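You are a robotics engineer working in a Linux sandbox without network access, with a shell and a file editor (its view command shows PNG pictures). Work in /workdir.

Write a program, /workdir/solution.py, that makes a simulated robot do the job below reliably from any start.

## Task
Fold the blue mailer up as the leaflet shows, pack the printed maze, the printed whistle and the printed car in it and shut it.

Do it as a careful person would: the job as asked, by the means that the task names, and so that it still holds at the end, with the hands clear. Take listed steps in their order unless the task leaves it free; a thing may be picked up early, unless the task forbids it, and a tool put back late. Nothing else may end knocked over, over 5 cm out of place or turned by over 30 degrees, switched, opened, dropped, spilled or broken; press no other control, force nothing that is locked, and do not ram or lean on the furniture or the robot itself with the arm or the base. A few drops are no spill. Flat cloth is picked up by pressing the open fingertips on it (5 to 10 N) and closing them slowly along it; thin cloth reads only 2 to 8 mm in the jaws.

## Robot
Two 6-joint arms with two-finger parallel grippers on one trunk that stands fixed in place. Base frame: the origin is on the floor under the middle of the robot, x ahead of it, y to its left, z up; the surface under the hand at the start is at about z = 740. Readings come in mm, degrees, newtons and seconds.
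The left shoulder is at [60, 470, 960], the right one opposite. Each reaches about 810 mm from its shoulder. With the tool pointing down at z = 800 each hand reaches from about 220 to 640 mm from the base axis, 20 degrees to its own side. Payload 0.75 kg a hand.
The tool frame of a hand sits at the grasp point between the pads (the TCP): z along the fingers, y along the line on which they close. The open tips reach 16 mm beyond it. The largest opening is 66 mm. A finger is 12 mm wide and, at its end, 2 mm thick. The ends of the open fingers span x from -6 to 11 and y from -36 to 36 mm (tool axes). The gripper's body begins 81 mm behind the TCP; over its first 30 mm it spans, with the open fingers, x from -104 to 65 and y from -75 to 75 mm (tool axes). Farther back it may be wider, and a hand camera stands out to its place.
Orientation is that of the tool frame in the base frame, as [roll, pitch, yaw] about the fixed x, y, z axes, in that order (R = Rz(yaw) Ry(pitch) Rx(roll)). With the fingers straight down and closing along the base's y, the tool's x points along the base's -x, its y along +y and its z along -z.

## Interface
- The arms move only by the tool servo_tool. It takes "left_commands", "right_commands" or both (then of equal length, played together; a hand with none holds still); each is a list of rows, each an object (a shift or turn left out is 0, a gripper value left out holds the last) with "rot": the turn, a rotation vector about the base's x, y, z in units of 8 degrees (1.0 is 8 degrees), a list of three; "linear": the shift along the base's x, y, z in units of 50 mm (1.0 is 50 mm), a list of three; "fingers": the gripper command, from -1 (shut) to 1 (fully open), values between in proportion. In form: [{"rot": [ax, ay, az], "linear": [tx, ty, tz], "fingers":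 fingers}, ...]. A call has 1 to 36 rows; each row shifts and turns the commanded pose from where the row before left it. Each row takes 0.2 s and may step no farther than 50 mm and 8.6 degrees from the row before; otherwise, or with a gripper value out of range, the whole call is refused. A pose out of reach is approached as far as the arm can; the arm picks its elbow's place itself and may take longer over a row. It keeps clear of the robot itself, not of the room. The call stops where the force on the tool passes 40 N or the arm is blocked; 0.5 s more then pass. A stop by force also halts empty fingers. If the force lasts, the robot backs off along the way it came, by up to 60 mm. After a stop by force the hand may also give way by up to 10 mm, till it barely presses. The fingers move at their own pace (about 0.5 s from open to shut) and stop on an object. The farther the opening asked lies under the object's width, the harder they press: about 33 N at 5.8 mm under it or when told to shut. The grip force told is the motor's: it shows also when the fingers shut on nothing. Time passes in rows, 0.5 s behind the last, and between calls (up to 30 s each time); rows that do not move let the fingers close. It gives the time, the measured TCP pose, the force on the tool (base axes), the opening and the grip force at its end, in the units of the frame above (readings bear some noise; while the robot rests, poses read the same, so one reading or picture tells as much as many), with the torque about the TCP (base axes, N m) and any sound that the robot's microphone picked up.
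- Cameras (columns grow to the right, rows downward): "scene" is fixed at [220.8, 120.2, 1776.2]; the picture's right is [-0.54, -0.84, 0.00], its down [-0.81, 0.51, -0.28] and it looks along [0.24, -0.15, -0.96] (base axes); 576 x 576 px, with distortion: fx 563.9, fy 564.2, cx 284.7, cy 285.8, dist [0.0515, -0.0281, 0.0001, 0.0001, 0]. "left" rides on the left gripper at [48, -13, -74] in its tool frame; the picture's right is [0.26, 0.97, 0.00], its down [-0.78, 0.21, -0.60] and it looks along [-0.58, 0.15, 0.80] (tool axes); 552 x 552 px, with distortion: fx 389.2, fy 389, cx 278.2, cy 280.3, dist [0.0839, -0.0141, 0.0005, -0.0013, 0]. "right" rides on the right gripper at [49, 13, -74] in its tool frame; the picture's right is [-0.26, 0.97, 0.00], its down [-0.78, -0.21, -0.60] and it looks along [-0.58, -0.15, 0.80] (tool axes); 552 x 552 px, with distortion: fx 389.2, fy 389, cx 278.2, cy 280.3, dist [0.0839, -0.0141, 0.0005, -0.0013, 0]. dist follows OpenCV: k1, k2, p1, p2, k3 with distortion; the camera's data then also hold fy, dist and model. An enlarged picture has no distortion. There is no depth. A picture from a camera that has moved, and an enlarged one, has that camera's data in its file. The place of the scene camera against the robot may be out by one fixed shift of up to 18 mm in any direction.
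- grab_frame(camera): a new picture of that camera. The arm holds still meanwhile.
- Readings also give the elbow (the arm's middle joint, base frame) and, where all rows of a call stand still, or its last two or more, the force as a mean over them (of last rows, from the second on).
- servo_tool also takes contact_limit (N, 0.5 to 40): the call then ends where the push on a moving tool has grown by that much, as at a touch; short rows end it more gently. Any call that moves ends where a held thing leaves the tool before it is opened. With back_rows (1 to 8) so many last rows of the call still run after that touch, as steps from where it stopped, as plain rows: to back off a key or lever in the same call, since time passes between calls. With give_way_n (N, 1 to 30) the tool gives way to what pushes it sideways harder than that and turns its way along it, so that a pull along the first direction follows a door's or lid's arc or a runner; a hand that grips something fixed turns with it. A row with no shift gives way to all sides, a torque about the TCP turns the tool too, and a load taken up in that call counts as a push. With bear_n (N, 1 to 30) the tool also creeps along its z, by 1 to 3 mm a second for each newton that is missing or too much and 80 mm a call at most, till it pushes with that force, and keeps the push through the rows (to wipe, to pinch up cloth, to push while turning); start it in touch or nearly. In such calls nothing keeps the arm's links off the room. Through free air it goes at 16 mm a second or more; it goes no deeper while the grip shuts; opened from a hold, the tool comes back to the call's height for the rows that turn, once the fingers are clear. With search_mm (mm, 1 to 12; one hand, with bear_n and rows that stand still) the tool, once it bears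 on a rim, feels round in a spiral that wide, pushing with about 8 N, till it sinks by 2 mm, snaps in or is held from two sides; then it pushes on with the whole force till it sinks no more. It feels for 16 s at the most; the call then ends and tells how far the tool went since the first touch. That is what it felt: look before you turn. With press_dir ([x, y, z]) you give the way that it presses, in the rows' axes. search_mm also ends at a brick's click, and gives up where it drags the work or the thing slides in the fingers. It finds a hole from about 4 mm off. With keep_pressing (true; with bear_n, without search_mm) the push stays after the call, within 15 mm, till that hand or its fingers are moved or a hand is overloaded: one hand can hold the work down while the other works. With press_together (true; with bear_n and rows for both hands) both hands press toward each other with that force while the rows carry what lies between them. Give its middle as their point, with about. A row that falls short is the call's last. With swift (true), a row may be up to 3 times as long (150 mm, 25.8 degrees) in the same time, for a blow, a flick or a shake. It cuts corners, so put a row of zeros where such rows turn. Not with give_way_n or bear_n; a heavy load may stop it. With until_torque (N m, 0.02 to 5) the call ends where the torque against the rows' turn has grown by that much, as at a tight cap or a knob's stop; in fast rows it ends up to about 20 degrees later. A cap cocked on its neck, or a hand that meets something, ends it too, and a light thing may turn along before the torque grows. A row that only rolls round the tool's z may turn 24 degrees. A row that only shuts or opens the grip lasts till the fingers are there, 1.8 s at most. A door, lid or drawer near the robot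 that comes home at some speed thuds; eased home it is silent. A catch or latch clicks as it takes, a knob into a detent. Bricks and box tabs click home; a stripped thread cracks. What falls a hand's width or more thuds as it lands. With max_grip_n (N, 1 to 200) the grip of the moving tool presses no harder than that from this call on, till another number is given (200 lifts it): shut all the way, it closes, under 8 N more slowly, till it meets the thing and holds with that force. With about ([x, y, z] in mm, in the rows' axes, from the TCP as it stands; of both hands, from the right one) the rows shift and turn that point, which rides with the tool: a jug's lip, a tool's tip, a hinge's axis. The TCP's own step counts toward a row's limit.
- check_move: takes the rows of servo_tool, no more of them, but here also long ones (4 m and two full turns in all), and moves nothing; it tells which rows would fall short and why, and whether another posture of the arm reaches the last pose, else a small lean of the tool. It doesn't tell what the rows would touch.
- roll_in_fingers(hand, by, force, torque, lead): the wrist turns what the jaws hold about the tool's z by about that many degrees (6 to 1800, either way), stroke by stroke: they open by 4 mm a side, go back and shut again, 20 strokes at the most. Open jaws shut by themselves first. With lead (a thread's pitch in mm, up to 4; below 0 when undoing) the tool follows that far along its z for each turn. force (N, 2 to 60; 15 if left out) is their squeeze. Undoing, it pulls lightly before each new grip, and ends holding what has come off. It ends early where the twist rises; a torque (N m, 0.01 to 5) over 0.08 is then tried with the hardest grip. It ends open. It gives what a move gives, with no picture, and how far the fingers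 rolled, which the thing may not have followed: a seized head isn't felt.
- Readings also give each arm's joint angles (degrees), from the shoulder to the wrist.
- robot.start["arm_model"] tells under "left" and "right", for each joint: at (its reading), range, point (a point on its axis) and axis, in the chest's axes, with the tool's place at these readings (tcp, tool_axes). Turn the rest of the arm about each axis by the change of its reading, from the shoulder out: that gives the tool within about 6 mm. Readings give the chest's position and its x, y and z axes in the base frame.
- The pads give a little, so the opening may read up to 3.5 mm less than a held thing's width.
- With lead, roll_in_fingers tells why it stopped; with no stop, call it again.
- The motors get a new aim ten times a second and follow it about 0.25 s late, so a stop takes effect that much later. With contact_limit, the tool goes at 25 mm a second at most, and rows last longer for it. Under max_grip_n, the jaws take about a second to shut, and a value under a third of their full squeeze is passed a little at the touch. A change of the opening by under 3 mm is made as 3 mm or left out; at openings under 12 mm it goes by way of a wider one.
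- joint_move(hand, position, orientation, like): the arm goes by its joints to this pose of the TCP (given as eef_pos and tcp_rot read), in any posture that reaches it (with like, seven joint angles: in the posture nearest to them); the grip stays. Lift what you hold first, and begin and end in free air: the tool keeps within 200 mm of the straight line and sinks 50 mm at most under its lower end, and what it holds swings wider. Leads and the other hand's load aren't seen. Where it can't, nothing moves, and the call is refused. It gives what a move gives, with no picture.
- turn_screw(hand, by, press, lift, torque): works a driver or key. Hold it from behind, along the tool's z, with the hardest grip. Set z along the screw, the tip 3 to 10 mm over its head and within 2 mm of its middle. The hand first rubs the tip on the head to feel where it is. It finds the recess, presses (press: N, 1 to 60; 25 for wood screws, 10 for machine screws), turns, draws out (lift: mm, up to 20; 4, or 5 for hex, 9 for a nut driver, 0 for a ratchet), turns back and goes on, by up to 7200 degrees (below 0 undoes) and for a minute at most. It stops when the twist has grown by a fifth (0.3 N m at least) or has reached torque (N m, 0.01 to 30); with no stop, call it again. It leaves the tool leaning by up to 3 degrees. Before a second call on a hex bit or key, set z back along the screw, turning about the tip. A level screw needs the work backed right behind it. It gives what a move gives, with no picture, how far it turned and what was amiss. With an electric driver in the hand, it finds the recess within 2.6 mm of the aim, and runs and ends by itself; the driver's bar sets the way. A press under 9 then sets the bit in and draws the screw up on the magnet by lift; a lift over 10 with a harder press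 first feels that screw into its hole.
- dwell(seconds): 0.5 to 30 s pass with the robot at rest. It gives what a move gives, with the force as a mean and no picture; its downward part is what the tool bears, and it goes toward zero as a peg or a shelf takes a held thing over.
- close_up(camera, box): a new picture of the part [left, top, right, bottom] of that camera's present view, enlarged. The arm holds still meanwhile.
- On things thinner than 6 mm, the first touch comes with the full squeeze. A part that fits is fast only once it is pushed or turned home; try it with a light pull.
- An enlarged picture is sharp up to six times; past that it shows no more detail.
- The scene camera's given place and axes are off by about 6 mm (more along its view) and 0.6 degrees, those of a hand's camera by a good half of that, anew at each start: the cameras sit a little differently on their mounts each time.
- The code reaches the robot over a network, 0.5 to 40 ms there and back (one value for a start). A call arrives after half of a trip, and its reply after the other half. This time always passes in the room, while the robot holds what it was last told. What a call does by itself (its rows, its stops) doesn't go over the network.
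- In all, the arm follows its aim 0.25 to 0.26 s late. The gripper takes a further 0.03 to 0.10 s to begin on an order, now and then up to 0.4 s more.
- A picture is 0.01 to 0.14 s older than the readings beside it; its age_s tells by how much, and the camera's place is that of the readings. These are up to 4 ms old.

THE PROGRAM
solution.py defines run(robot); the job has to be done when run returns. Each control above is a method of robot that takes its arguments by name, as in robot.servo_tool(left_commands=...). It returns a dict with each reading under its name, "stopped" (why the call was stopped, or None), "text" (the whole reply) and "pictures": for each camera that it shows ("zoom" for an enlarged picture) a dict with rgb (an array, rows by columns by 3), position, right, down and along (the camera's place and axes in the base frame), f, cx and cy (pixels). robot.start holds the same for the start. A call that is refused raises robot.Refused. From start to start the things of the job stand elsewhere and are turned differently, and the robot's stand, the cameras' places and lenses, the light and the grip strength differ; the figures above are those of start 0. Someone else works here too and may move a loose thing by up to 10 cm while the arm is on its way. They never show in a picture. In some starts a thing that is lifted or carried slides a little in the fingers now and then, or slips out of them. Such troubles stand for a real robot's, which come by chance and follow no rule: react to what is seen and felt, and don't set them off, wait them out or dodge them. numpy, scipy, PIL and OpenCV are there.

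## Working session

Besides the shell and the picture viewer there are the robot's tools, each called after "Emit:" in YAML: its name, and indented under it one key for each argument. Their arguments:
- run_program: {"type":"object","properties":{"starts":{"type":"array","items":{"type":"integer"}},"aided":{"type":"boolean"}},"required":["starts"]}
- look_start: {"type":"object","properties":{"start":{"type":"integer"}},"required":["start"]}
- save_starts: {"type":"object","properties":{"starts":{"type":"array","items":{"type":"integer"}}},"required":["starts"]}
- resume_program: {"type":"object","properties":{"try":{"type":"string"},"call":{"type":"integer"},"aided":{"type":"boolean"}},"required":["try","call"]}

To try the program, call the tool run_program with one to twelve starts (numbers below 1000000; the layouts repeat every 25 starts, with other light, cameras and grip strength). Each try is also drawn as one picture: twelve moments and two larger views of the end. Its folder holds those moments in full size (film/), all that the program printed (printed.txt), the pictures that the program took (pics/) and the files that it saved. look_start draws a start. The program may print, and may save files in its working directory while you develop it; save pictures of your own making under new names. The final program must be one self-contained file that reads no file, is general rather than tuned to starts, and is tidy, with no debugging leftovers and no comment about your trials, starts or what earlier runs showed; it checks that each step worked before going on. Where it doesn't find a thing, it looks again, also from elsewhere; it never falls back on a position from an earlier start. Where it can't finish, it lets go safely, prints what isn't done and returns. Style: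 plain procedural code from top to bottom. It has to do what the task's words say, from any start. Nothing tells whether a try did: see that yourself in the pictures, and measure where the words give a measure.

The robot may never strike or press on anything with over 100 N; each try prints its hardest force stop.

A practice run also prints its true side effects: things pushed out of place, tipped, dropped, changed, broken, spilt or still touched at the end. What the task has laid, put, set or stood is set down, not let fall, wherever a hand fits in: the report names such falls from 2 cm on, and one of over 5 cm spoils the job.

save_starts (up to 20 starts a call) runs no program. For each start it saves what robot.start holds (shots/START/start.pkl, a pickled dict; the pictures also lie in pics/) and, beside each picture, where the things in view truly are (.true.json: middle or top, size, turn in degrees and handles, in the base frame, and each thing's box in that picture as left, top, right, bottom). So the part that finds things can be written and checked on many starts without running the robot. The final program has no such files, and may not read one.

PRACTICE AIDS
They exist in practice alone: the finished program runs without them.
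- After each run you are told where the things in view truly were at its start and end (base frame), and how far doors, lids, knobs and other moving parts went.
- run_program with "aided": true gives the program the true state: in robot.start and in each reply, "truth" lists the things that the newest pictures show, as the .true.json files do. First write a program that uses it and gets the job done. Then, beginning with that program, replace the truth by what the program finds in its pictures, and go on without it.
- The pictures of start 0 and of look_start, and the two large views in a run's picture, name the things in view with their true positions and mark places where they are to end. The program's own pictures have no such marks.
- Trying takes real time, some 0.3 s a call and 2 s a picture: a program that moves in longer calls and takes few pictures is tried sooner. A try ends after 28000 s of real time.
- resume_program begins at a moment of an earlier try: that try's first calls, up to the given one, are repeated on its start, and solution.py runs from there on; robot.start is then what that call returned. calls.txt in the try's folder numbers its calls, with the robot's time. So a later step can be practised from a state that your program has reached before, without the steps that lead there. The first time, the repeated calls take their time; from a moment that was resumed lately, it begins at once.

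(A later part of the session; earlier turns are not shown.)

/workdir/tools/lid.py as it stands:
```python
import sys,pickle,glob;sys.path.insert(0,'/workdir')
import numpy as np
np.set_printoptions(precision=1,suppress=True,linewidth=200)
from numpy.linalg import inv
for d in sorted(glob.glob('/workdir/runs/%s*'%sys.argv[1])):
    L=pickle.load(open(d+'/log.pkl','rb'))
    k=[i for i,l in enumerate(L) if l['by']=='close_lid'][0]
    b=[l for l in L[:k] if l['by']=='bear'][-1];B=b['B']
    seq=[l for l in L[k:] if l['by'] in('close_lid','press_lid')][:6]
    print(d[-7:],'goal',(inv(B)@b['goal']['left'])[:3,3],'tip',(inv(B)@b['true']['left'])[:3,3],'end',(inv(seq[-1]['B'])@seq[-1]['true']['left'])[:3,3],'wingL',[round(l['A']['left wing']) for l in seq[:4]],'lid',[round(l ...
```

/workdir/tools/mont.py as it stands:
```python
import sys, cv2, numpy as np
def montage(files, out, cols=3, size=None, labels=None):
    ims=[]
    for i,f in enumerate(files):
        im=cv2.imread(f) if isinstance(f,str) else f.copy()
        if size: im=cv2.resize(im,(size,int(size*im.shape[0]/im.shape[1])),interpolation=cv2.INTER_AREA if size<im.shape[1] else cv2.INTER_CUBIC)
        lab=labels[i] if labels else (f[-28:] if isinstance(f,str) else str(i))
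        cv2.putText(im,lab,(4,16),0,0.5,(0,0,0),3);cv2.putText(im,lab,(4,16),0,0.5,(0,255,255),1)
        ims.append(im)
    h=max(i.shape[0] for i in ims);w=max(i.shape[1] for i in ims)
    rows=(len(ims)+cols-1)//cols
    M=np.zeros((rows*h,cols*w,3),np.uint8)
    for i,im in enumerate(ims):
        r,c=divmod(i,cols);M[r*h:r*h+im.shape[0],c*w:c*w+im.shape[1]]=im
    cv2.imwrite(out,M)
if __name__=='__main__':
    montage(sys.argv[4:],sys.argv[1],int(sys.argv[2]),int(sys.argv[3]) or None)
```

Emit:
run_program:
  starts: [12561,2051,4153,5204,10459,13612,14663,15714]
  aided: true

```text
start 12561: the program ran to its end; ended at 1551 s after 649 calls; force stops 0; side effects: none; picture: runs/094_start12561/film.png
truly, at the start (base frame, mm): blue mailer middle [308.0, -83.0, 741.0], turned -84.0 degrees; printed maze middle [320.0, 250.0, 748.0], turned 166.0 degrees; blue mailer inside top [312.0, -82.0, 743.0], turned -84.0 degrees; printed whistle middle [442.0, 162.0, 748.0], turned -54.0 degrees; printed car middle [444.0, 268.0, 749.0], turned -166.0 degrees; blue mailer front wall middle [217.0, -92.0, 741.0], turned to 0.0 degrees (shut 90.0, open 0.0); blue mailer left outer wall middle [295.0, 43.0, 741.0], turned to -0.0 degrees (shut 90.0, open 0.0); blue mailer left front ear middle [207.0, 24.0, 741.0], turned to -0.0 degrees (shut 90.0, open 0.0); blue mailer back wall middle [399.0, -73.0, 741.0], turned to -0.0 degrees (shut 90.0, open 0.0); blue mailer left wall top middle [292.0, 78.0, 741.0], turned to 0.0 degrees (shut 90.0, open 0.0); blue mailer left back ear middle [386.0, 42.0, 741.0], turned to 0.0 degrees (shut 90.0, open 0.0); blue mailer right outer wall middle [320.0, -208.0, 741.0], turned to -0.0 degrees (shut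 90.0, open 0.0); blue mailer right front ear middle [230.0, -207.0, 741.0], turned to -0.0 degrees (shut 90.0, open 0.0); blue mailer left inner wall middle [288.0, 114.0, 741.0], turned to 0.0 degrees (shut 90.0, open 0.0); blue mailer right back ear middle [409.0, -189.0, 741.0], turned to 0.0 degrees (shut 90.0, open 0.0); blue mailer right wall top middle [324.0, -244.0, 741.0], turned to 0.0 degrees (shut 90.0, open 0.0)
truly, at the end (base frame, mm): blue mailer middle [389.0, -18.0, 741.0], turned -90.0 degrees; printed maze middle [407.0, -13.0, 751.0], turned 176.0 degrees; printed whistle middle [415.0, 24.0, 752.0], turned -12.0 degrees; printed car middle [405.0, -71.0, 752.0], turned -180.0 degrees; transfer tape middle [235.0, 280.0, 750.0], turned -99.0 degrees; blue mailer right wall top middle [389.0, -108.0, 806.0], turned to 92.1 degrees (shut 90.0, open 0.0); blue mailer right outer wall middle [390.0, -111.0, 774.0], turned to 89.6 degrees (shut 90.0, open 0.0); blue mailer right inner wall middle [389.0, -104.0, 774.0], turned to 87.3 degrees (shut 90.0, open 0.0); blue mailer right lid wing middle [390.0, -96.0, 780.0], turned to 99.6 degrees (shut 90.0, open 0.0); blue mailer left wall top middle [388.0, 73.0, 806.0], turned to 91.7 degrees (shut 90.0, open 0.0); blue mailer left outer wall middle [388.0, 76.0, 774.0], turned to 89.6 degrees (shut 90.0, open 0.0); blue mailer left inner wall middle [388.0, 69.0, 774.0], turned to 87.6 degrees (shut 90.0, open 0.0); blue mailer left lid wing middle [389.0, 49.0, 785.0], turned to 129.1 degrees (shut 90.0, open 0.0); blue mailer lid middle [389.0, -18.0, 804.0], turned to 91.1 degrees (shut 90.0, open 0.0); tape tray middle [655.0, 280.0, 754.0], turned 168.0 degrees; blue mailer front wall middle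 [329.0, -18.0, 774.0], turned to 89.2 degrees (shut 90.0, open 0.0)
truly, parts that move: blue mailer front wall turns from 90 (shut) to 0 (open) degrees: 0 at the start, 0 to 149.2 on the way, 89.2 at the end; blue mailer left outer wall turns from 90 (shut) to 0 (open) degrees: -0 at the start, -0.2 to 90.4 on the way, 89.6 at the end; blue mailer left front ear turns from 90 (shut) to 0 (open) degrees: -0 at the start, -31.5 to 150.9 on the way, 89.5 at the end; blue mailer back wall turns from 90 (shut) to 0 (open) degrees: -0 at the start, -0.1 to 139.3 on the way, 91.2 at the end; blue mailer left wall top turns from 90 (shut) to 0 (open) degrees: 0 at the start, -0.4 to 99.5 on the way, 91.7 at the end; blue mailer left back ear turns from 90 (shut) to 0 (open) degrees: 0 at the start, -23.9 to 151.4 on the way, 89.5 at the end; blue mailer right outer wall turns from 90 (shut) to 0 (open) degrees: -0 at the start, -0.1 to 90.4 on the way, 89.6 at the end; blue mailer right front ear turns from 90 (shut) to 0 (open) degrees: -0 at the start, -31.5 to 150.2 on the way, 89.5 at the end
ok

start 2051: the program ran to its end; ended at 1660 s after 693 calls; force stops 0; side effects: none; picture: runs/094_start2051/film.png
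truly, at the start (base frame, mm): blue mailer middle [338.0, -37.0, 741.0], turned -126.0 degrees; printed maze middle [400.0, 268.0, 748.0], turned 179.0 degrees; blue mailer inside top [342.0, -39.0, 743.0], turned -126.0 degrees; printed whistle middle [596.0, 57.0, 748.0], turned -87.0 degrees; printed car middle [578.0, 177.0, 749.0], turned -169.0 degrees; transfer tape middle [285.0, 230.0, 750.0], turned -99.0 degrees; blue mailer right outer wall middle [265.0, -139.0, 741.0], turned to -0.0 degrees (shut 90.0, open 0.0); blue mailer right front ear middle [197.0, -79.0, 741.0], turned to -0.0 degrees (shut 90.0, open 0.0); blue mailer front wall middle [264.0, 16.0, 741.0], turned to 0.0 degrees (shut 90.0, open 0.0); blue mailer right wall top middle [244.0, -168.0, 741.0], turned to 0.0 degrees (shut 90.0, open 0.0); blue mailer left inner wall middle [453.0, 124.0, 741.0], turned to 0.0 degrees (shut 90.0, open 0.0); blue mailer right back ear middle [344.0, -184.0, 741.0], turned to 0.0 degrees (shut 90.0, open 0.0); blue mailer back wall middle [413.0, -90.0, 741.0], turned to -0.0 degrees (shut 90.0, open 0.0); blue mailer right inner wall middle [224.0, -197.0, 741.0], turned to 0.0 degrees (shut 90.0, open 0.0); blue mailer left front ear middle [332.0, 110.0, 741.0], turned to -0.0 degrees (shut 90.0, open 0.0); blue mailer left wall top middle [432.0, 95.0, 741.0], turned to 0.0 degrees (shut 90.0, open 0.0)
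truly, at the end (base frame, mm): blue mailer middle [386.0, -16.0, 741.0], turned -91.0 degrees; printed maze middle [402.0, -13.0, 751.0], turned 179.0 degrees; blue mailer inside top [390.0, -16.0, 743.0], turned -91.0 degrees; printed whistle middle [394.0, 32.0, 751.0], turned 168.0 degrees; printed car middle [402.0, -69.0, 752.0], turned -178.0 degrees; transfer tape middle [285.0, 230.0, 750.0], turned -99.0 degrees; blue mailer right wall top middle [385.0, -106.0, 806.0], turned to 91.7 degrees (shut 90.0, open 0.0); blue mailer right outer wall middle [385.0, -110.0, 774.0], turned to 89.6 degrees (shut 90.0, open 0.0); blue mailer right inner wall middle [385.0, -103.0, 774.0], turned to 87.7 degrees (shut 90.0, open 0.0); blue mailer right lid wing middle [386.0, -95.0, 780.0], turned to 97.0 degrees (shut 90.0, open 0.0); blue mailer left wall top middle [387.0, 74.0, 806.0], turned to 91.7 degrees (shut 90.0, open 0.0); blue mailer left outer wall middle [387.0, 77.0, 774.0], turned to 89.6 degrees (shut 90.0, open 0.0); blue mailer left inner wall middle [387.0, 70.0, 774.0], turned to 87.7 degrees (shut 90.0, open 0.0); blue mailer left back ear middle [419.0, 74.0, 772.0], turned to 89.5 degrees (shut 90.0, open 0.0); blue mailer left lid wing middle [387.0, 63.0, 780.0], turned to 97.1 degrees (shut 90.0, open 0.0); blue mailer lid middle [386.0, -16.0, 804.0], turned to 91.1 degrees (shut 90.0, open 0.0)
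truly, parts that move: blue mailer right outer wall turns from 90 (shut) to 0 (open) degrees: -0 at the start, -0.1 to 90.4 on the way, 89.6 at the end; blue mailer right front ear turns from 90 (shut) to 0 (open) degrees: -0 at the start, -30.1 to 151.6 on the way, 89.5 at the end; blue mailer front wall turns from 90 (shut) to 0 (open) degrees: 0 at the start, 0 to 148.9 on the way, 89.2 at the end; blue mailer right wall top turns from 90 (shut) to 0 (open) degrees: 0 at the start, 0 to 99.6 on the way, 91.7 at the end; blue mailer left inner wall turns from 90 (shut) to 0 (open) degrees: 0 at the start, 0 to 109.6 on the way, 87.7 at the end; blue mailer right back ear turns from 90 (shut) to 0 (open) degrees: 0 at the start, -23.5 to 153.3 on the way, 89.5 at the end; blue mailer back wall turns from 90 (shut) to 0 (open) degrees: -0 at the start, -0.1 to 139.5 on the way, 91.2 at the end; blue mailer right inner wall turns from 90 (shut) to 0 (open) degrees: 0 at the start, -0.1 to 109.1 on the way, 87.7 at the end
ok

start 4153: the program ran to its end; ended at 1546 s after 642 calls; force stops 0; side effects: none; picture: runs/094_start4153/film.png
truly, at the start (base frame, mm): blue mailer middle [325.0, -43.0, 741.0], turned -85.0 degrees; printed maze middle [397.0, 268.0, 748.0], turned -177.0 degrees; blue mailer inside top [329.0, -43.0, 743.0], turned -85.0 degrees; printed whistle middle [603.0, 106.0, 748.0], turned -79.0 degrees; printed car middle [510.0, 215.0, 749.0], turned -163.0 degrees; blue mailer front wall middle [234.0, -51.0, 741.0], turned to 0.0 degrees (shut 90.0, open 0.0); transfer tape middle [285.0, 230.0, 750.0], turned -99.0 degrees; blue mailer right front ear middle [245.0, -167.0, 741.0], turned to -0.0 degrees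 (shut 90.0, open 0.0); blue mailer right outer wall middle [336.0, -169.0, 741.0], turned to -0.0 degrees (shut 90.0, open 0.0); blue mailer back wall middle [417.0, -36.0, 741.0], turned to -0.0 degrees (shut 90.0, open 0.0); blue mailer left front ear middle [226.0, 65.0, 741.0], turned to -0.0 degrees (shut 90.0, open 0.0); blue mailer left outer wall middle [315.0, 82.0, 741.0], turned to -0.0 degrees (shut 90.0, open 0.0); blue mailer left inner wall middle [309.0, 153.0, 741.0], turned to 0.0 degrees (shut 90.0, open 0.0); blue mailer right wall top middle [338.0, -205.0, 741.0], turned to 0.0 degrees (shut 90.0, open 0.0); blue mailer right back ear middle [425.0, -152.0, 741.0], turned to 0.0 degrees (shut 90.0, open 0.0); blue mailer left wall top middle [312.0, 118.0, 741.0], turned to 0.0 degrees (shut 90.0, open 0.0)
truly, at the end (base frame, mm): blue mailer middle [401.0, -15.0, 741.0], turned -89.0 degrees; printed maze middle [419.0, -14.0, 751.0], turned 180.0 degrees; blue mailer inside top [405.0, -15.0, 743.0], turned -89.0 degrees; printed whistle middle [420.0, 36.0, 751.0], turned -16.0 degrees; printed car middle [420.0, -70.0, 752.0], turned -179.0 degrees; transfer tape middle [285.0, 230.0, 750.0], turned -99.0 degrees; blue mailer right wall top middle [402.0, -105.0, 807.0], turned to 88.4 degrees (shut 90.0, open 0.0); blue mailer right outer wall middle [402.0, -109.0, 774.0], turned to 89.6 degrees (shut 90.0, open 0.0); blue mailer right inner wall middle [402.0, -102.0, 775.0], turned to 91.0 degrees (shut 90.0, open 0.0); blue mailer right lid wing middle [403.0, -94.0, 780.0], turned to 97.2 degrees (shut 90.0, open 0.0); blue mailer left wall top middle [400.0, 75.0, 806.0], turned to 92.7 degrees (shut 90.0, open 0.0); blue mailer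 left outer wall middle [400.0, 78.0, 774.0], turned to 89.6 degrees (shut 90.0, open 0.0); blue mailer left front ear middle [367.0, 75.0, 773.0], turned to 89.5 degrees (shut 90.0, open 0.0); blue mailer left inner wall middle [400.0, 71.0, 774.0], turned to 86.7 degrees (shut 90.0, open 0.0); blue mailer left lid wing middle [401.0, 64.0, 780.0], turned to 95.9 degrees (shut 90.0, open 0.0); blue mailer lid middle [402.0, -15.0, 804.0], turned to 91.2 degrees (shut 90.0, open 0.0)
truly, parts that move: blue mailer front wall turns from 90 (shut) to 0 (open) degrees: 0 at the start, 0 to 150.1 on the way, 89.3 at the end; blue mailer right front ear turns from 90 (shut) to 0 (open) degrees: -0 at the start, -35.3 to 150 on the way, 89.5 at the end; blue mailer right outer wall turns from 90 (shut) to 0 (open) degrees: -0 at the start, -0.1 to 90.4 on the way, 89.6 at the end; blue mailer back wall turns from 90 (shut) to 0 (open) degrees: -0 at the start, -0.1 to 139 on the way, 91.1 at the end; blue mailer left front ear turns from 90 (shut) to 0 (open) degrees: -0 at the start, -35.3 to 152.3 on the way, 89.5 at the end; blue mailer left outer wall turns from 90 (shut) to 0 (open) degrees: -0 at the start, -0.2 to 90.4 on the way, 89.6 at the end; blue mailer left inner wall turns from 90 (shut) to 0 (open) degrees: 0 at the start, 0 to 109.4 on the way, 86.7 at the end; blue mailer right wall top turns from 90 (shut) to 0 (open) degrees: 0 at the start, 0 to 99.2 on the way, 88.4 at the end
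ok

start 5204: the program ran to its end; ended at 1563 s after 660 calls; force stops 0; side effects: none; picture: runs/094_start5204/film.png
truly, at the start (base frame, mm): blue mailer middle [308.0, -42.0, 741.0], turned -128.0 degrees; printed maze middle [358.0, 247.0, 748.0], turned 174.0 degrees; blue mailer inside top [311.0, -44.0, 743.0], turned -128.0 degrees; printed whistle middle [574.0, 185.0, 748.0], turned -88.0 degrees; printed car middle [487.0, 267.0, 749.0], turned 172.0 degrees; blue mailer left outer wall middle [386.0, 57.0, 741.0], turned to -0.0 degrees (shut 90.0, open 0.0); blue mailer back wall middle [380.0, -98.0, 741.0], turned to -0.0 degrees (shut 90.0, open 0.0); blue mailer left back ear middle [451.0, -6.0, 741.0], turned to 0.0 degrees (shut 90.0, open 0.0); blue mailer front wall middle [237.0, 15.0, 741.0], turned to 0.0 degrees (shut 90.0, open 0.0); blue mailer left wall top middle [408.0, 85.0, 741.0], turned to 0.0 degrees (shut 90.0, open 0.0); blue mailer left front ear middle [309.0, 105.0, 741.0], turned to -0.0 degrees (shut 90.0, open 0.0); blue mailer left inner wall middle [430.0, 113.0, 741.0], turned to 0.0 degrees (shut 90.0, open 0.0); blue mailer right outer wall middle [230.0, -141.0, 741.0], turned to -0.0 degrees (shut 90.0, open 0.0); blue mailer lid middle [451.0, -154.0, 741.0], turned to -0.0 degrees (shut 90.0, open 0.0); blue mailer left lid wing middle [517.0, -71.0, 741.0], turned to 0.0 degrees (shut 90.0, open 0.0); blue mailer right back ear middle [307.0, -189.0, 741.0], turned to 0.0 degrees (shut 90.0, open 0.0)
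truly, at the end (base frame, mm): blue mailer middle [390.0, -19.0, 741.0], turned -94.0 degrees; printed maze middle [406.0, -16.0, 751.0], turned 175.0 degrees; blue mailer inside top [394.0, -19.0, 743.0], turned -94.0 degrees; printed whistle middle [413.0, 32.0, 751.0], turned -20.0 degrees; printed car middle [406.0, -71.0, 752.0], turned 180.0 degrees; transfer tape middle [285.0, 330.0, 750.0], turned -99.0 degrees; blue mailer right wall top middle [383.0, -109.0, 806.0], turned to 92.5 degrees (shut 90.0, open 0.0); blue mailer right outer wall middle [383.0, -112.0, 774.0], turned to 89.6 degrees (shut 90.0, open 0.0); blue mailer right inner wall middle [383.0, -105.0, 774.0], turned to 86.9 degrees (shut 90.0, open 0.0); blue mailer right lid wing middle [385.0, -99.0, 780.0], turned to 94.9 degrees (shut 90.0, open 0.0); blue mailer left wall top middle [396.0, 71.0, 806.0], turned to 93.7 degrees (shut 90.0, open 0.0); blue mailer left front ear middle [363.0, 73.0, 773.0], turned to 89.5 degrees (shut 90.0, open 0.0); blue mailer left outer wall middle [397.0, 74.0, 774.0], turned to 89.6 degrees (shut 90.0, open 0.0); blue mailer left inner wall middle [396.0, 67.0, 774.0], turned to 85.6 degrees (shut 90.0, open 0.0); blue mailer left lid wing middle [396.0, 61.0, 780.0], turned to 93.8 degrees (shut 90.0, open 0.0); blue mailer lid middle [390.0, -19.0, 804.0], turned to 91.2 degrees (shut 90.0, open 0.0)
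truly, parts that move: blue mailer left outer wall turns from 90 (shut) to 0 (open) degrees: -0 at the start, -0.2 to 90.4 on the way, 89.6 at the end; blue mailer back wall turns from 90 (shut) to 0 (open) degrees: -0 at the start, -0.1 to 139.5 on the way, 91.1 at the end; blue mailer left back ear turns from 90 (shut) to 0 (open) degrees: 0 at the start, -23.8 to 150.1 on the way, 89.5 at the end; blue mailer front wall turns from 90 (shut) to 0 (open) degrees: 0 at the start, 0 to 148.8 on the way, 89.3 at the end; blue mailer left wall top turns from 90 (shut) to 0 (open) degrees: 0 at the start, -0.4 to 99.2 on the way, 93.7 at the end; blue mailer left front ear turns from 90 (shut) to 0 (open) degrees: -0 at the start, -29.7 to 155.1 on the way, 89.5 at the end; blue mailer left inner wall turns from 90 (shut) to 0 (open) degrees: 0 at the start, 0 to 108.2 on the way, 85.6 at the end; blue mailer right outer wall turns from 90 (shut) to 0 (open) degrees: -0 at the start, -0.1 to 90.4 on the way, 89.6 at the end
ok

start 10459: the program ran to its end; ended at 1603 s after 678 calls; force stops 1, the hardest at 40 N; side effects: none; picture: runs/094_start10459/film.png
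truly, at the start (base frame, mm): blue mailer middle [314.0, -104.0, 741.0], turned -69.0 degrees; printed maze middle [513.0, 267.0, 748.0], turned -174.0 degrees; blue mailer inside top [318.0, -102.0, 743.0], turned -69.0 degrees; printed whistle middle [623.0, 76.0, 748.0], turned -42.0 degrees; printed car middle [412.0, 225.0, 749.0], turned -132.0 degrees; blue mailer back wall middle [400.0, -71.0, 741.0], turned to -0.0 degrees (shut 90.0, open 0.0); blue mailer right back ear middle [439.0, -181.0, 741.0], turned to 0.0 degrees (shut 90.0, open 0.0); blue mailer right outer wall middle [358.0, -222.0, 741.0], turned to -0.0 degrees (shut 90.0, open 0.0); blue mailer lid middle [484.0, -40.0, 741.0], turned to -0.0 degrees (shut 90.0, open 0.0); blue mailer right lid wing middle [521.0, -139.0, 741.0], turned to 0.0 degrees (shut 90.0, open 0.0); transfer tape middle [285.0, 230.0, 750.0], turned -99.0 degrees; blue mailer right wall top middle [371.0, -255.0, 741.0], turned to 0.0 degrees (shut 90.0, open 0.0); blue mailer right inner wall middle [383.0, -288.0, 741.0], turned to 0.0 degrees (shut 90.0, open 0.0); blue mailer left back ear middle [357.0, 37.0, 741.0], turned to 0.0 degrees (shut 90.0, open 0.0); blue mailer front wall middle [228.0, -136.0, 741.0], turned to 0.0 degrees (shut 90.0, open 0.0); blue mailer right front ear middle [270.0, -244.0, 741.0], turned to -0.0 degrees (shut 90.0, open 0.0)
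truly, at the end (base frame, mm): blue mailer middle [389.0, -15.0, 741.0], turned -90.0 degrees; printed maze middle [405.0, -13.0, 751.0], turned 179.0 degrees; blue mailer inside top [393.0, -15.0, 743.0], turned -90.0 degrees; printed whistle middle [401.0, 43.0, 751.0], turned 164.0 degrees; printed car middle [404.0, -68.0, 752.0], turned 179.0 degrees; transfer tape middle [285.0, 230.0, 750.0], turned -99.0 degrees; blue mailer right wall top middle [389.0, -106.0, 806.0], turned to 91.6 degrees (shut 90.0, open 0.0); blue mailer right outer wall middle [389.0, -109.0, 774.0], turned to 89.6 degrees (shut 90.0, open 0.0); blue mailer right front ear middle [356.0, -105.0, 773.0], turned to 89.5 degrees (shut 90.0, open 0.0); blue mailer right inner wall middle [389.0, -102.0, 774.0], turned to 87.7 degrees (shut 90.0, open 0.0); blue mailer right lid wing middle [390.0, -94.0, 780.0], turned to 98.3 degrees (shut 90.0, open 0.0); blue mailer right back ear middle [421.0, -106.0, 772.0], turned to 89.5 degrees (shut 90.0, open 0.0); blue mailer left wall top middle [390.0, 75.0, 806.0], turned to 90.5 degrees (shut 90.0, open 0.0); blue mailer left outer wall middle [390.0, 78.0, 774.0], turned to 89.6 degrees (shut 90.0, open 0.0); blue mailer left inner wall middle [390.0, 71.0, 774.0], turned to 88.9 degrees (shut 90.0, open 0.0); blue mailer left lid wing middle [391.0, 65.0, 780.0], turned to 94.9 degrees (shut 90.0, open 0.0)
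truly, parts that move: blue mailer back wall turns from 90 (shut) to 0 (open) degrees: -0 at the start, -0.1 to 139.6 on the way, 91.1 at the end; blue mailer right back ear turns from 90 (shut) to 0 (open) degrees: 0 at the start, -24.2 to 156.3 on the way, 89.5 at the end; blue mailer right outer wall turns from 90 (shut) to 0 (open) degrees: -0 at the start, -0.1 to 90.4 on the way, 89.6 at the end; blue mailer lid turns from 90 (shut) to 0 (open) degrees: -0 at the start, -4 to 91.2 on the way, 91.2 at the end; blue mailer right lid wing turns from 90 (shut) to 0 (open) degrees: 0 at the start, -19.7 to 164.2 on the way, 98.3 at the end; blue mailer right wall top turns from 90 (shut) to 0 (open) degrees: 0 at the start, -0.3 to 99.4 on the way, 91.6 at the end; blue mailer right inner wall turns from 90 (shut) to 0 (open) degrees: 0 at the start, -0.1 to 109.8 on the way, 87.7 at the end; blue mailer left back ear turns from 90 (shut) to 0 (open) degrees: 0 at the start, -24.2 to 152.1 on the way, 89.6 at the end
ok

start 13612: the program ran to its end; ended at 1585 s after 660 calls; force stops 0; side effects: none; picture: runs/094_start13612/film.png
truly, at the start (base frame, mm): blue mailer middle [303.0, -90.0, 741.0], turned -52.0 degrees; printed maze middle [410.0, 249.0, 748.0], turned -173.0 degrees; blue mailer inside top [306.0, -88.0, 743.0], turned -52.0 degrees; printed whistle middle [606.0, 104.0, 748.0], turned -78.0 degrees; printed car middle [505.0, 206.0, 749.0], turned 166.0 degrees; transfer tape middle [285.0, 230.0, 750.0], turned -99.0 degrees; blue mailer left lid wing middle [380.0, 106.0, 741.0], turned to 0.0 degrees (shut 90.0, open 0.0); blue mailer front wall middle [231.0, -147.0, 741.0], turned to 0.0 degrees (shut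 90.0, open 0.0); blue mailer left outer wall middle [225.0, 9.0, 741.0], turned to -0.0 degrees (shut 90.0, open 0.0); blue mailer tuck flap middle [513.0, 76.0, 741.0], turned to -0.0 degrees (shut 90.0, open 0.0); blue mailer back wall middle [375.0, -33.0, 741.0], turned to -0.0 degrees (shut 90.0, open 0.0); blue mailer left wall top middle [202.0, 37.0, 741.0], turned to 0.0 degrees (shut 90.0, open 0.0); blue mailer left back ear middle [301.0, 57.0, 741.0], turned to 0.0 degrees (shut 90.0, open 0.0); blue mailer lid middle [445.0, 22.0, 741.0], turned to -0.0 degrees (shut 90.0, open 0.0); blue mailer right outer wall middle [381.0, -189.0, 741.0], turned to -0.0 degrees (shut 90.0, open 0.0); blue mailer left inner wall middle [180.0, 64.0, 741.0], turned to 0.0 degrees (shut 90.0, open 0.0)
truly, at the end (base frame, mm): blue mailer middle [390.0, -17.0, 741.0], turned -91.0 degrees; printed maze middle [401.0, -15.0, 751.0], turned 177.0 degrees; blue mailer inside top [394.0, -17.0, 743.0], turned -91.0 degrees; printed whistle middle [408.0, 36.0, 751.0], turned -18.0 degrees; printed car middle [400.0, -71.0, 752.0], turned -179.0 degrees; transfer tape middle [285.0, 230.0, 750.0], turned -99.0 degrees; blue mailer right wall top middle [388.0, -107.0, 806.0], turned to 91.3 degrees (shut 90.0, open 0.0); blue mailer right outer wall middle [388.0, -110.0, 774.0], turned to 89.6 degrees (shut 90.0, open 0.0); blue mailer left wall top middle [391.0, 73.0, 806.0], turned to 93.6 degrees (shut 90.0, open 0.0); blue mailer right inner wall middle [388.0, -103.0, 774.0], turned to 88.0 degrees (shut 90.0, open 0.0); blue mailer right lid wing middle [389.0, -97.0, 780.0], turned to 94.7 degrees (shut 90.0, open 0.0); blue mailer left outer wall middle [391.0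, 77.0, 774.0], turned to 89.6 degrees (shut 90.0, open 0.0); blue mailer left front ear middle [358.0, 74.0, 773.0], turned to 89.5 degrees (shut 90.0, open 0.0); blue mailer left inner wall middle [391.0, 69.0, 774.0], turned to 85.7 degrees (shut 90.0, open 0.0); blue mailer left lid wing middle [392.0, 63.0, 780.0], turned to 94.5 degrees (shut 90.0, open 0.0); blue mailer lid middle [390.0, -17.0, 804.0], turned to 91.5 degrees (shut 90.0, open 0.0)
truly, parts that move: blue mailer left lid wing turns from 90 (shut) to 0 (open) degrees: 0 at the start, 0 to 158 on the way, 94.5 at the end; blue mailer front wall turns from 90 (shut) to 0 (open) degrees: 0 at the start, 0 to 149 on the way, 89.4 at the end; blue mailer left outer wall turns from 90 (shut) to 0 (open) degrees: -0 at the start, -0.2 to 90.4 on the way, 89.6 at the end; blue mailer tuck flap turns from 90 (shut) to 0 (open) degrees: -0 at the start, -0 to 113.6 on the way, 88.1 at the end; blue mailer back wall turns from 90 (shut) to 0 (open) degrees: -0 at the start, -0.1 to 140.3 on the way, 90.8 at the end; blue mailer left wall top turns from 90 (shut) to 0 (open) degrees: 0 at the start, -0.4 to 99.6 on the way, 93.6 at the end; blue mailer left back ear turns from 90 (shut) to 0 (open) degrees: 0 at the start, -27.8 to 151.9 on the way, 89.5 at the end; blue mailer lid turns from 90 (shut) to 0 (open) degrees: -0 at the start, -3.9 to 91.5 on the way, 91.5 at the end
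ok

start 14663: the program ran to its end; ended at 1589 s after 653 calls; force stops 0; side effects: none; picture: runs/094_start14663/film.png
truly, at the start (base frame, mm): blue mailer middle [238.0, -60.0, 741.0], turned -107.0 degrees; printed maze middle [374.0, 218.0, 748.0], turned -160.0 degrees; blue mailer inside top [242.0, -61.0, 743.0], turned -107.0 degrees; printed whistle middle [515.0, 20.0, 748.0], turned -36.0 degrees; printed car middle [468.0, 289.0, 749.0], turned 177.0 degrees; blue mailer back wall middle [326.0, -86.0, 741.0], turned to -0.0 degrees (shut 90.0, open 0.0); blue mailer lid middle [412.0, -112.0, 741.0], turned to -0.0 degrees (shut 90.0, open 0.0); blue mailer left back ear middle [358.0, 26.0, 741.0], turned to 0.0 degrees (shut 90.0, open 0.0); blue mailer right back ear middle [292.0, -197.0, 741.0], turned to 0.0 degrees (shut 90.0, open 0.0); blue mailer left lid wing middle [443.0, -10.0, 741.0], turned to 0.0 degrees (shut 90.0, open 0.0); blue mailer right lid wing middle [382.0, -214.0, 741.0], turned to 0.0 degrees (shut 90.0, open 0.0); blue mailer tuck flap middle [495.0, -136.0, 741.0], turned to -0.0 degrees (shut 90.0, open 0.0); blue mailer left outer wall middle [274.0, 61.0, 741.0], turned to -0.0 degrees (shut 90.0, open 0.0); blue mailer right outer wall middle [202.0, -181.0, 741.0], turned to -0.0 degrees (shut 90.0, open 0.0); blue mailer left wall top middle [284.0, 95.0, 741.0], turned to 0.0 degrees (shut 90.0, open 0.0); blue mailer right wall top middle [192.0, -215.0, 741.0], turned to 0.0 degrees (shut 90.0, open 0.0)
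truly, at the end (base frame, mm): blue mailer middle [393.0, -12.0, 741.0], turned -89.0 degrees; printed maze middle [407.0, -8.0, 751.0], turned 179.0 degrees; blue mailer inside top [397.0, -12.0, 743.0], turned -89.0 degrees; printed whistle middle [410.0, 38.0, 751.0], turned -17.0 degrees; printed car middle [407.0, -64.0, 752.0], turned -179.0 degrees; transfer tape middle [235.0, 280.0, 750.0], turned -99.0 degrees; blue mailer right wall top middle [394.0, -102.0, 806.0], turned to 91.6 degrees (shut 90.0, open 0.0); blue mailer right outer wall middle [394.0, -105.0, 774.0], turned to 89.6 degrees (shut 90.0, open 0.0); blue mailer right inner wall middle [394.0, -98.0, 774.0], turned to 87.7 degrees (shut 90.0, open 0.0); blue mailer right lid wing middle [394.0, -90.0, 780.0], turned to 98.2 degrees (shut 90.0, open 0.0); blue mailer left wall top middle [392.0, 78.0, 806.0], turned to 92.5 degrees (shut 90.0, open 0.0); blue mailer left outer wall middle [392.0, 82.0, 774.0], turned to 89.6 degrees (shut 90.0, open 0.0); blue mailer left front ear middle [359.0, 78.0, 773.0], turned to 89.5 degrees (shut 90.0, open 0.0); blue mailer left lid wing middle [393.0, 67.0, 780.0], turned to 96.3 degrees (shut 90.0, open 0.0); blue mailer lid middle [393.0, -12.0, 804.0], turned to 91.2 degrees (shut 90.0, open 0.0); tape tray middle [655.0, 280.0, 754.0], turned 168.0 degrees
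truly, parts that move: blue mailer back wall turns from 90 (shut) to 0 (open) degrees: -0 at the start, -0.1 to 139.9 on the way, 91.1 at the end; blue mailer lid turns from 90 (shut) to 0 (open) degrees: -0 at the start, -4.1 to 91.2 on the way, 91.2 at the end; blue mailer left back ear turns from 90 (shut) to 0 (open) degrees: 0 at the start, -27.1 to 151.4 on the way, 89.5 at the end; blue mailer right back ear turns from 90 (shut) to 0 (open) degrees: 0 at the start, -27.1 to 149.6 on the way, 89.5 at the end; blue mailer left lid wing turns from 90 (shut) to 0 (open) degrees: 0 at the start, 0 to 161 on the way, 96.3 at the end; blue mailer right lid wing turns from 90 (shut) to 0 (open) degrees: 0 at the start, -19.8 to 164 on the way, 98.2 at the end; blue mailer tuck flap turns from 90 (shut) to 0 (open) degrees: -0 at the start, -0 to 115 on the way, 88.4 at the end; blue mailer left outer wall turns from 90 (shut) to 0 (open) degrees: -0 at the start, -0.2 to 90.4 on the way, 89.6 at the end
ok

start 15714: the program ran to its end; ended at 1595 s after 657 calls; force stops 0; side effects: none; picture: runs/094_start15714/film.png
truly, at the start (base frame, mm): blue mailer middle [301.0, -44.0, 741.0], turned -58.0 degrees; printed maze middle [458.0, 281.0, 748.0], turned 153.0 degrees; blue mailer inside top [304.0, -42.0, 743.0], turned -58.0 degrees; printed whistle middle [576.0, 109.0, 748.0], turned -70.0 degrees; printed car middle [580.0, 188.0, 749.0], turned -157.0 degrees; blue mailer front wall middle [223.0, -92.0, 741.0], turned to 0.0 degrees (shut 90.0, open 0.0); transfer tape middle [285.0, 230.0, 750.0], turned -99.0 degrees; blue mailer back wall middle [378.0, 4.0, 741.0], turned to -0.0 degrees (shut 90.0, open 0.0); blue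 mailer right outer wall middle [367.0, -151.0, 741.0], turned to -0.0 degrees (shut 90.0, open 0.0); blue mailer left outer wall middle [234.0, 63.0, 741.0], turned to -0.0 degrees (shut 90.0, open 0.0); blue mailer right front ear middle [285.0, -191.0, 741.0], turned to -0.0 degrees (shut 90.0, open 0.0); blue mailer left lid wing middle [399.0, 142.0, 741.0], turned to 0.0 degrees (shut 90.0, open 0.0); blue mailer left front ear middle [163.0, 7.0, 741.0], turned to -0.0 degrees (shut 90.0, open 0.0); blue mailer right back ear middle [438.0, -96.0, 741.0], turned to 0.0 degrees (shut 90.0, open 0.0); blue mailer right wall top middle [386.0, -182.0, 741.0], turned to 0.0 degrees (shut 90.0, open 0.0); blue mailer left back ear middle [316.0, 102.0, 741.0], turned to 0.0 degrees (shut 90.0, open 0.0)
truly, at the end (base frame, mm): blue mailer middle [392.0, -19.0, 741.0], turned -92.0 degrees; printed maze middle [407.0, -13.0, 751.0], turned 87.0 degrees; blue mailer inside top [396.0, -19.0, 743.0], turned -92.0 degrees; printed whistle middle [411.0, 33.0, 751.0], turned -19.0 degrees; printed car middle [407.0, -69.0, 752.0], turned 180.0 degrees; transfer tape middle [285.0, 230.0, 750.0], turned -99.0 degrees; blue mailer right wall top middle [389.0, -109.0, 806.0], turned to 91.4 degrees (shut 90.0, open 0.0); blue mailer right outer wall middle [389.0, -112.0, 774.0], turned to 89.6 degrees (shut 90.0, open 0.0); blue mailer right inner wall middle [389.0, -105.0, 774.0], turned to 88.0 degrees (shut 90.0, open 0.0); blue mailer right lid wing middle [390.0, -99.0, 780.0], turned to 94.8 degrees (shut 90.0, open 0.0); blue mailer left wall top middle [395.0, 71.0, 807.0], turned to 88.9 degrees (shut 90.0, open 0.0); blue mailer left outer wall middle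 [395.0, 75.0, 774.0], turned to 89.6 degrees (shut 90.0, open 0.0); blue mailer left front ear middle [362.0, 72.0, 773.0], turned to 89.6 degrees (shut 90.0, open 0.0); blue mailer left inner wall middle [395.0, 68.0, 775.0], turned to 90.4 degrees (shut 90.0, open 0.0); blue mailer left lid wing middle [396.0, 61.0, 780.0], turned to 95.0 degrees (shut 90.0, open 0.0); blue mailer lid middle [393.0, -19.0, 804.0], turned to 91.2 degrees (shut 90.0, open 0.0)
truly, parts that move: blue mailer front wall turns from 90 (shut) to 0 (open) degrees: 0 at the start, 0 to 147.4 on the way, 89.2 at the end; blue mailer back wall turns from 90 (shut) to 0 (open) degrees: -0 at the start, -0.1 to 139.5 on the way, 91.1 at the end; blue mailer right outer wall turns from 90 (shut) to 0 (open) degrees: -0 at the start, -0.1 to 90.4 on the way, 89.6 at the end; blue mailer left outer wall turns from 90 (shut) to 0 (open) degrees: -0 at the start, -0.1 to 90.4 on the way, 89.6 at the end; blue mailer right front ear turns from 90 (shut) to 0 (open) degrees: -0 at the start, -26.3 to 149.6 on the way, 89.5 at the end; blue mailer left lid wing turns from 90 (shut) to 0 (open) degrees: 0 at the start, 0 to 161 on the way, 95 at the end; blue mailer left front ear turns from 90 (shut) to 0 (open) degrees: -0 at the start, -26.3 to 152.3 on the way, 89.6 at the end; blue mailer right back ear turns from 90 (shut) to 0 (open) degrees: 0 at the start, -21.7 to 154.7 on the way, 89.5 at the end
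ok
```

```bash
cd /workdir && python3 tools/ev.py 094 | grep -v "slip\|close:" | cut -c1-240; python3 tools/lid.py 094; sed -n '/== step 11/,$p' runs/094_start12561/out.txt | cut -c1-200; ls runs/093_start12561/pics | grep png | awk -F_ '$1>330' | tr '\n' ' '
```

```text
094_start10459 == step 13 call 678 t 1603 real 985 ['misfit 0.43'] | drag x2, pry_front x2, recover x1, straighten back x1, straighten front x1, latch_side left x1, flatten_wing right x1, pull x2, latch_side right x1
     207 STOP  stopped in row 4 (left hand): the force on the tool passed its limit pry
     SETBACK 207 pry_front stopped in row 4 (left hand): the force on the tool passed its limit at 40 N (the readin
094_start12561 == step 13 call 649 t 1551 real 938 ['misfit 0.65'] | set_aside maze x2, recover x1, drag x2, straighten back x1, straighten front x1, latch_side left x1, flatten_wing right x1, latch_side right x1
     SETBACK 82 set_aside the maze is not in the fingers
094_start13612 == step 13 call 660 t 1585 real 959 ['misfit 0.42'] | drag x3, straighten back x1, straighten front x1, latch_side left x1, flatten_wing right x1, latch_side right x1
094_start14663 == step 13 call 653 t 1588 real 953 ['misfit 0.38'] | drag x3, straighten back x1, straighten front x1, latch_side left x1, flatten_wing right x1, latch_side right x1
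094_start15714 == step 13 call 657 t 1595 real 957 ['misfit 0.38'] | drag x3, straighten back x1, straighten front x1, latch_side left x1, flatten_wing right x1, latch_side right x1
094_start2051 == step 13 call 693 t 1660 real 997 ['misfit 0.41'] | drag x3, pry_front x3, straighten back x1, straighten front x1, latch_side left x1, flatten_wing right x1, latch_side right x1
094_start4153 == step 13 call 642 t 1546 real 934 ['misfit 0.45'] | drag x2, straighten back x1, straighten front x1, latch_side left x1, flatten_wing right x1, latch_side right x1
094_start5204 == step 13 call 660 t 1563 real 948 ['misfit 0.37'] | drag x4, straighten back x1, straighten front x1, latch_side left x1, flatten_wing right x1, latch_side right x1
rt10459 goal [ 4.7 85.4 76.2] tip [ 6.5 86.1 76.1] end [-32.8 355.8 187.6] wingL [95, 95, 95, 95] lid [71, 80, 90, 91, 91] topL 91 90 90 held -1.1
rt12561 goal [ 2.2 87.2 76.9] tip [ 3.9 83.8 76.8] end [-29.4 357.5 187.4] wingL [97, 106, 97, 115] lid [56, 70, 79, 79, 91] topL 92 92 92 held 13.8
rt13612 goal [ 4.1 92.7 75.4] tip [ 3.4 93.  75.3] end [-32.6 355.4 195.1] wingL [94, 94, 94, 94] lid [73, 91, 91, 92, 92] topL 94 94 94 held -3.0
rt14663 goal [ 3.3 83.7 75. ] tip [ 3.3 83.5 74.8] end [-26.  354.6 195.7] wingL [96, 96, 96, 96] lid [71, 89, 91, 91, 91] topL 92 92 92 held -3.4
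rt15714 goal [-0.3 87.  77. ] tip [ 2.6 88.6 77.1] end [-40.9 356.5 193.9] wingL [96, 95, 95, 95] lid [70, 89, 91, 91, 91] topL 90 89 89 held -4.6
art2051 goal [ 3.  82.2 77.9] tip [ 4.6 79.7 77.8] end [-30.7 356.6 186.9] wingL [97, 124, 120, 120] lid [62, 79, 79, 79, 91] topL 92 92 92 held 11.4
art4153 goal [-2.4 86.1 75.1] tip [ 1.5 86.1 75. ] end [-31.3 355.1 193.2] wingL [97, 96, 96, 96] lid [70, 88, 91, 91, 91] topL 93 93 93 held -4.2
art5204 goal [-1.2 93.1 77.6] tip [-1.9 92.  77.3] end [-58.7 356.7 191.3] wingL [94, 94, 94, 94] lid [72, 91, 91, 91, 91] topL 95 94 94 held -4.0
== step 11 call 563 t 1306 real 767
563 fold_tuck
   574 see 0.81 395,-13,0.1 e3,4,0.1 topL=81(92) innerL=98(88) topR=82(93) innerR=98(87) earBR=94(90)
   586 see 0.82 396,-12,0.3 e4,4,0.5 tuck=62 topL=81(92) innerL=98(88) topR=82(93) innerR=98(87) earBR=94(90)
586 fold_wing right
    close 589 fold_wing r.cube/wingR=-1
   596 see 0.85 396,-15,-0.1 e3,1,0.2 lid=-0(-4) outerL=84(90) topL=81(92) innerL=98(88) topR=82(92) innerR=98(87) earBR=94(90) wingR=99
596 fold_wing left
   609 see 0.78 395,-15,-0.2 e2,0,0.1 lid=-1 topL=81(92) innerL=98(88) topR=82(92) innerR=98(87) earBR=94(90)
    close 612 fold_wing l.cube/wingL=-1
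   619 see 0.87 395,-16,0.0 e2,1,0.3 lid=-1(-4) topL=81(92) innerL=98(88) wingL=96 topR=82(92) innerR=98(87) earBR=94(90)
== step 12 call 619 t 1463 real 884
619 close_lid
   632 see 0.82 394,-13,0.1 e2,4,0.2 lid=-0 topL=81(92) innerL=98(88) topR=82(92) innerR=98(87) earBR=94(90)
    close 635 close_lid r.rail/tuck=-1
    636 STOP stopped in row 4 (right hand): the held thing left the tool; the commanded pose is now the measured one ['close_lid', 'press_lid']
   648 see 0.89 391,-13,0.7 e3,5,0.2 back=90 lid=98(91) tuck=81(88) outerL=84(90) topL=79(92) innerL=97(88) wingL=97(129) topR=82(92) innerR=98(87) earBR=94(90)
== step 13 call 649 t 1551 real 938
342_left.png 344_left.png 353_left.png 355_left.png 364_left.png 367_left.png 374_left.png 376_left.png 388_left.png 390_left.png 401_left.png 404_left.png 414_left.png 417_left.png 441_left.png 443_left.png 468_left.png 470_left.png 487_left.png 489_left.png 499_left.png 501_left.png 526_left.png 528_left.png 539_right.png 542_right.png 551_left.png 553_left.png 555_left.png 558_left.png 563_left.png 565_left.png 567_left.png 571_left.png 581_left.png 583_left.png 585_left.png 588_left.png 614_left.png 616_left.png 
```

```bash
cd /workdir && python3 tools/lg.py 094,12561 632 643 lid tuck wingL wingR back 2>&1 | cut -c1-220; python3 tools/lg.py 094,2051 676 686 lid tuck wingL wingR back | cut -c1-220; python3 tools/lg.py 094,4153 626 634 lid tuck wingL wingR back | cut -c1-220; cat tools/lg.py
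```

```text
633 fly r r19 B392,-17,-0.2 lid=-1 tuck=63 wingL=97 wingR=100 back=89
634 close_lid r r4 B392,-17,-0.2 r[ 44   4 197] d[0.1 2.  0.4] F[5 4 4] w44 lid=-0 tuck=75 wingL=97 wingR=100 back=89
635 close_lid r r36 B392,-16,-0.1 r[-23   3 101] d[ 3.2  2.3 17.9] F[-4 -4 20] w46 lid=56 tuck=115 wingL=106 wingR=100 back=89
636 press_lid r r10 B392,-17,-0.3 r[-34  -1  88] d[14.6  1.  21.8] F[ 0 -2 -1] w44 lid=70 tuck=103 wingL=97 wingR=100 back=89
637 press_lid lr r6 B391,-17,-0.3 l[ 2 81 77] d[ 1.3 -2.5 -0.3] F[ 6 -6 14] w66 r[-42  -2  80] d[ 6.7  0.2 13.8] F[ -8 -16  17] w44 lid=79 tuck=99 wingL=115 wingR=100 back=89
638 press_lid r r2 B391,-16,-0.3 r[-42  -2  80] d[ 6.6  0.3 13.7] F[-3 -8 19] w44 lid=79 tuck=99 wingL=115 wingR=100 back=89
639 retreat l r5 B390,-17,0.3 l[  1 123 133] d[ 0.4  0.3 -0.7] F[ 6 -3 -6] w66 lid=91 tuck=88 wingL=129 wingR=100 back=89
640 fly l r24 B390,-17,0.3 lid=91 tuck=88 wingL=129 wingR=100 back=89
641 jump  r0 B390,-17,0.3 lid=91 tuck=88 wingL=129 wingR=100 back=89
642 press_lid  r0 B389,-17,0.3 lid=91 tuck=88 wingL=129 wingR=100 back=89
643 press_lid r r9 B389,-18,0.4 r[-48  -4 137] d[ 1.3 -2.   1.1] F[ 0 -1 -6] w44 lid=91 tuck=88 wingL=129 wingR=100 back=89
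677 fly r r19 B392,-13,-1.0 lid=-1 tuck=63 wingL=97 wingR=97 back=89
678 close_lid r r4 B392,-13,-1.0 r[ 46   1 198] d[ 1.6 -0.9  1.4] F[-12 -14  -3] w44 lid=-0 tuck=69 wingL=97 wingR=97 back=89
679 close_lid r r36 B392,-13,-1.1 r[-24   3  93] d[2.5 2.3 9.6] F[ 0  1 14] w45 lid=62 tuck=115 wingL=124 wingR=97 back=89
680 press_lid r r10 B392,-13,-1.2 r[-38  -1  78] d[11.1  1.3 11.7] F[5 7 3] w42 lid=79 tuck=99 wingL=120 wingR=97 back=89
681 press_lid lr r1 B392,-13,-1.2 l[ 3 82 78] d[ 1.9 -1.5 -0. ] F[ 6 -3 14] w66 r[-39  -1  78] d[10.4  1.4 11.4] F[ 3 -2 10] w44 lid=79 tuck=99 wingL=120 wingR=97 back=89
682 press_lid r r2 B392,-13,-1.2 r[-39  -1  77] d[10.4  1.3 11.1] F[ 9  7 14] w44 lid=79 tuck=99 wingL=120 wingR=97 back=89
683 retreat l r5 B386,-16,-0.6 l[  1 122 135] d[ 0.4 -0.6  0.1] F[ 6 -4 -7] w66 lid=91 tuck=88 wingL=97 wingR=97 back=91
684 fly l r24 B386,-16,-0.6 lid=91 tuck=88 wingL=97 wingR=97 back=91
685 jump  r0 B386,-16,-0.6 lid=91 tuck=88 wingL=97 wingR=97 back=91
686 press_lid  r0 B386,-16,-0.6 lid=91 tuck=88 wingL=97 wingR=97 back=91
627 fly r r12 B399,-16,-0.3 lid=-1 tuck=64 wingL=97 wingR=97 back=89
629 fly r r19 B399,-16,-0.3 lid=-1 tuck=64 wingL=97 wingR=97 back=89
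630 close_lid r r4 B400,-16,-0.1 r[ 46   1 201] d[ 1.1 -1.   3.2] F[-12 -13  -3] w44 lid=-1 tuck=68 wingL=97 wingR=97 back=89
631 close_lid r r36 B401,-15,0.6 r[-29   2  83] d[-2.2  1.1 -0.6] F[-1  3  8] w45 lid=70 tuck=112 wingL=96 wingR=97 back=89
632 press_lid r r10 B401,-15,0.7 r[-47  -4  66] d[ 2.5 -2.2  0. ] F[-6 -9  4] w44 lid=88 tuck=92 wingL=96 wingR=97 back=89
633 press_lid r r2 B401,-15,0.8 r[-48  -5  62] d[ 1.3 -3.4 -4.2] F[-5 -7  4] w44 lid=91 tuck=88 wingL=96 wingR=97 back=89
634 retreat l r5 B401,-15,0.6 l[  3 124 132] d[ 2.8  0.4 -0.1] F[ 7 -3 -6] w66 lid=91 tuck=88 wingL=96 wingR=97 back=89
"""lg.py RUN a b names...: truth angles, forces and tracking per call"""
from v import *
r,a,b=sys.argv[1],int(sys.argv[2]),int(sys.argv[3]);inv=np.linalg.inv
for l in log(r):
    if a<=l['n']<=b and l['name']!='grab_frame':
        A={short(k):v for k,v in l['A'].items()};s='%d %s %s r%d'%(l['n'],l['by'][:11],''.join(h[0] for h in l['hands']),l['rows'])
        if l['B'] is not None: s+=' B%.0f,%.0f,%.1f'%(*l['B'][:2,3],P.bearing(l['B'][:2,0]))
        for h in (l['hands'] or []):
            if l['by']=='fly': continue
            T=inv(l['box'])@l['true'][h];G=inv(l['box'])@l['goal'][h];s+=' %s%s d%s F%s w%.0f'%(h[0],T[:3,3].round().astype(int),(T-G)[:3,3],np.round(l['read'][h+'_ft_force']).astype(int),l['read'][h+'_width'])
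        print(s,*['%s=%.0f'%(k,A[k]) for k in sys.argv[4:]])
```

```bash
cd /workdir && P=runs/093_start12561/pics; python3 tools/mont.py view/a.png 4 380 $P/374_left.png $P/388_left.png $P/401_left.png $P/404_left.png $P/414_left.png $P/417_left.png $P/441_left.png $P/443_left.png $P/468_left.png $P/470_left.png $P/499_left.png $P/501_left.png
```

```text
(no output)
```

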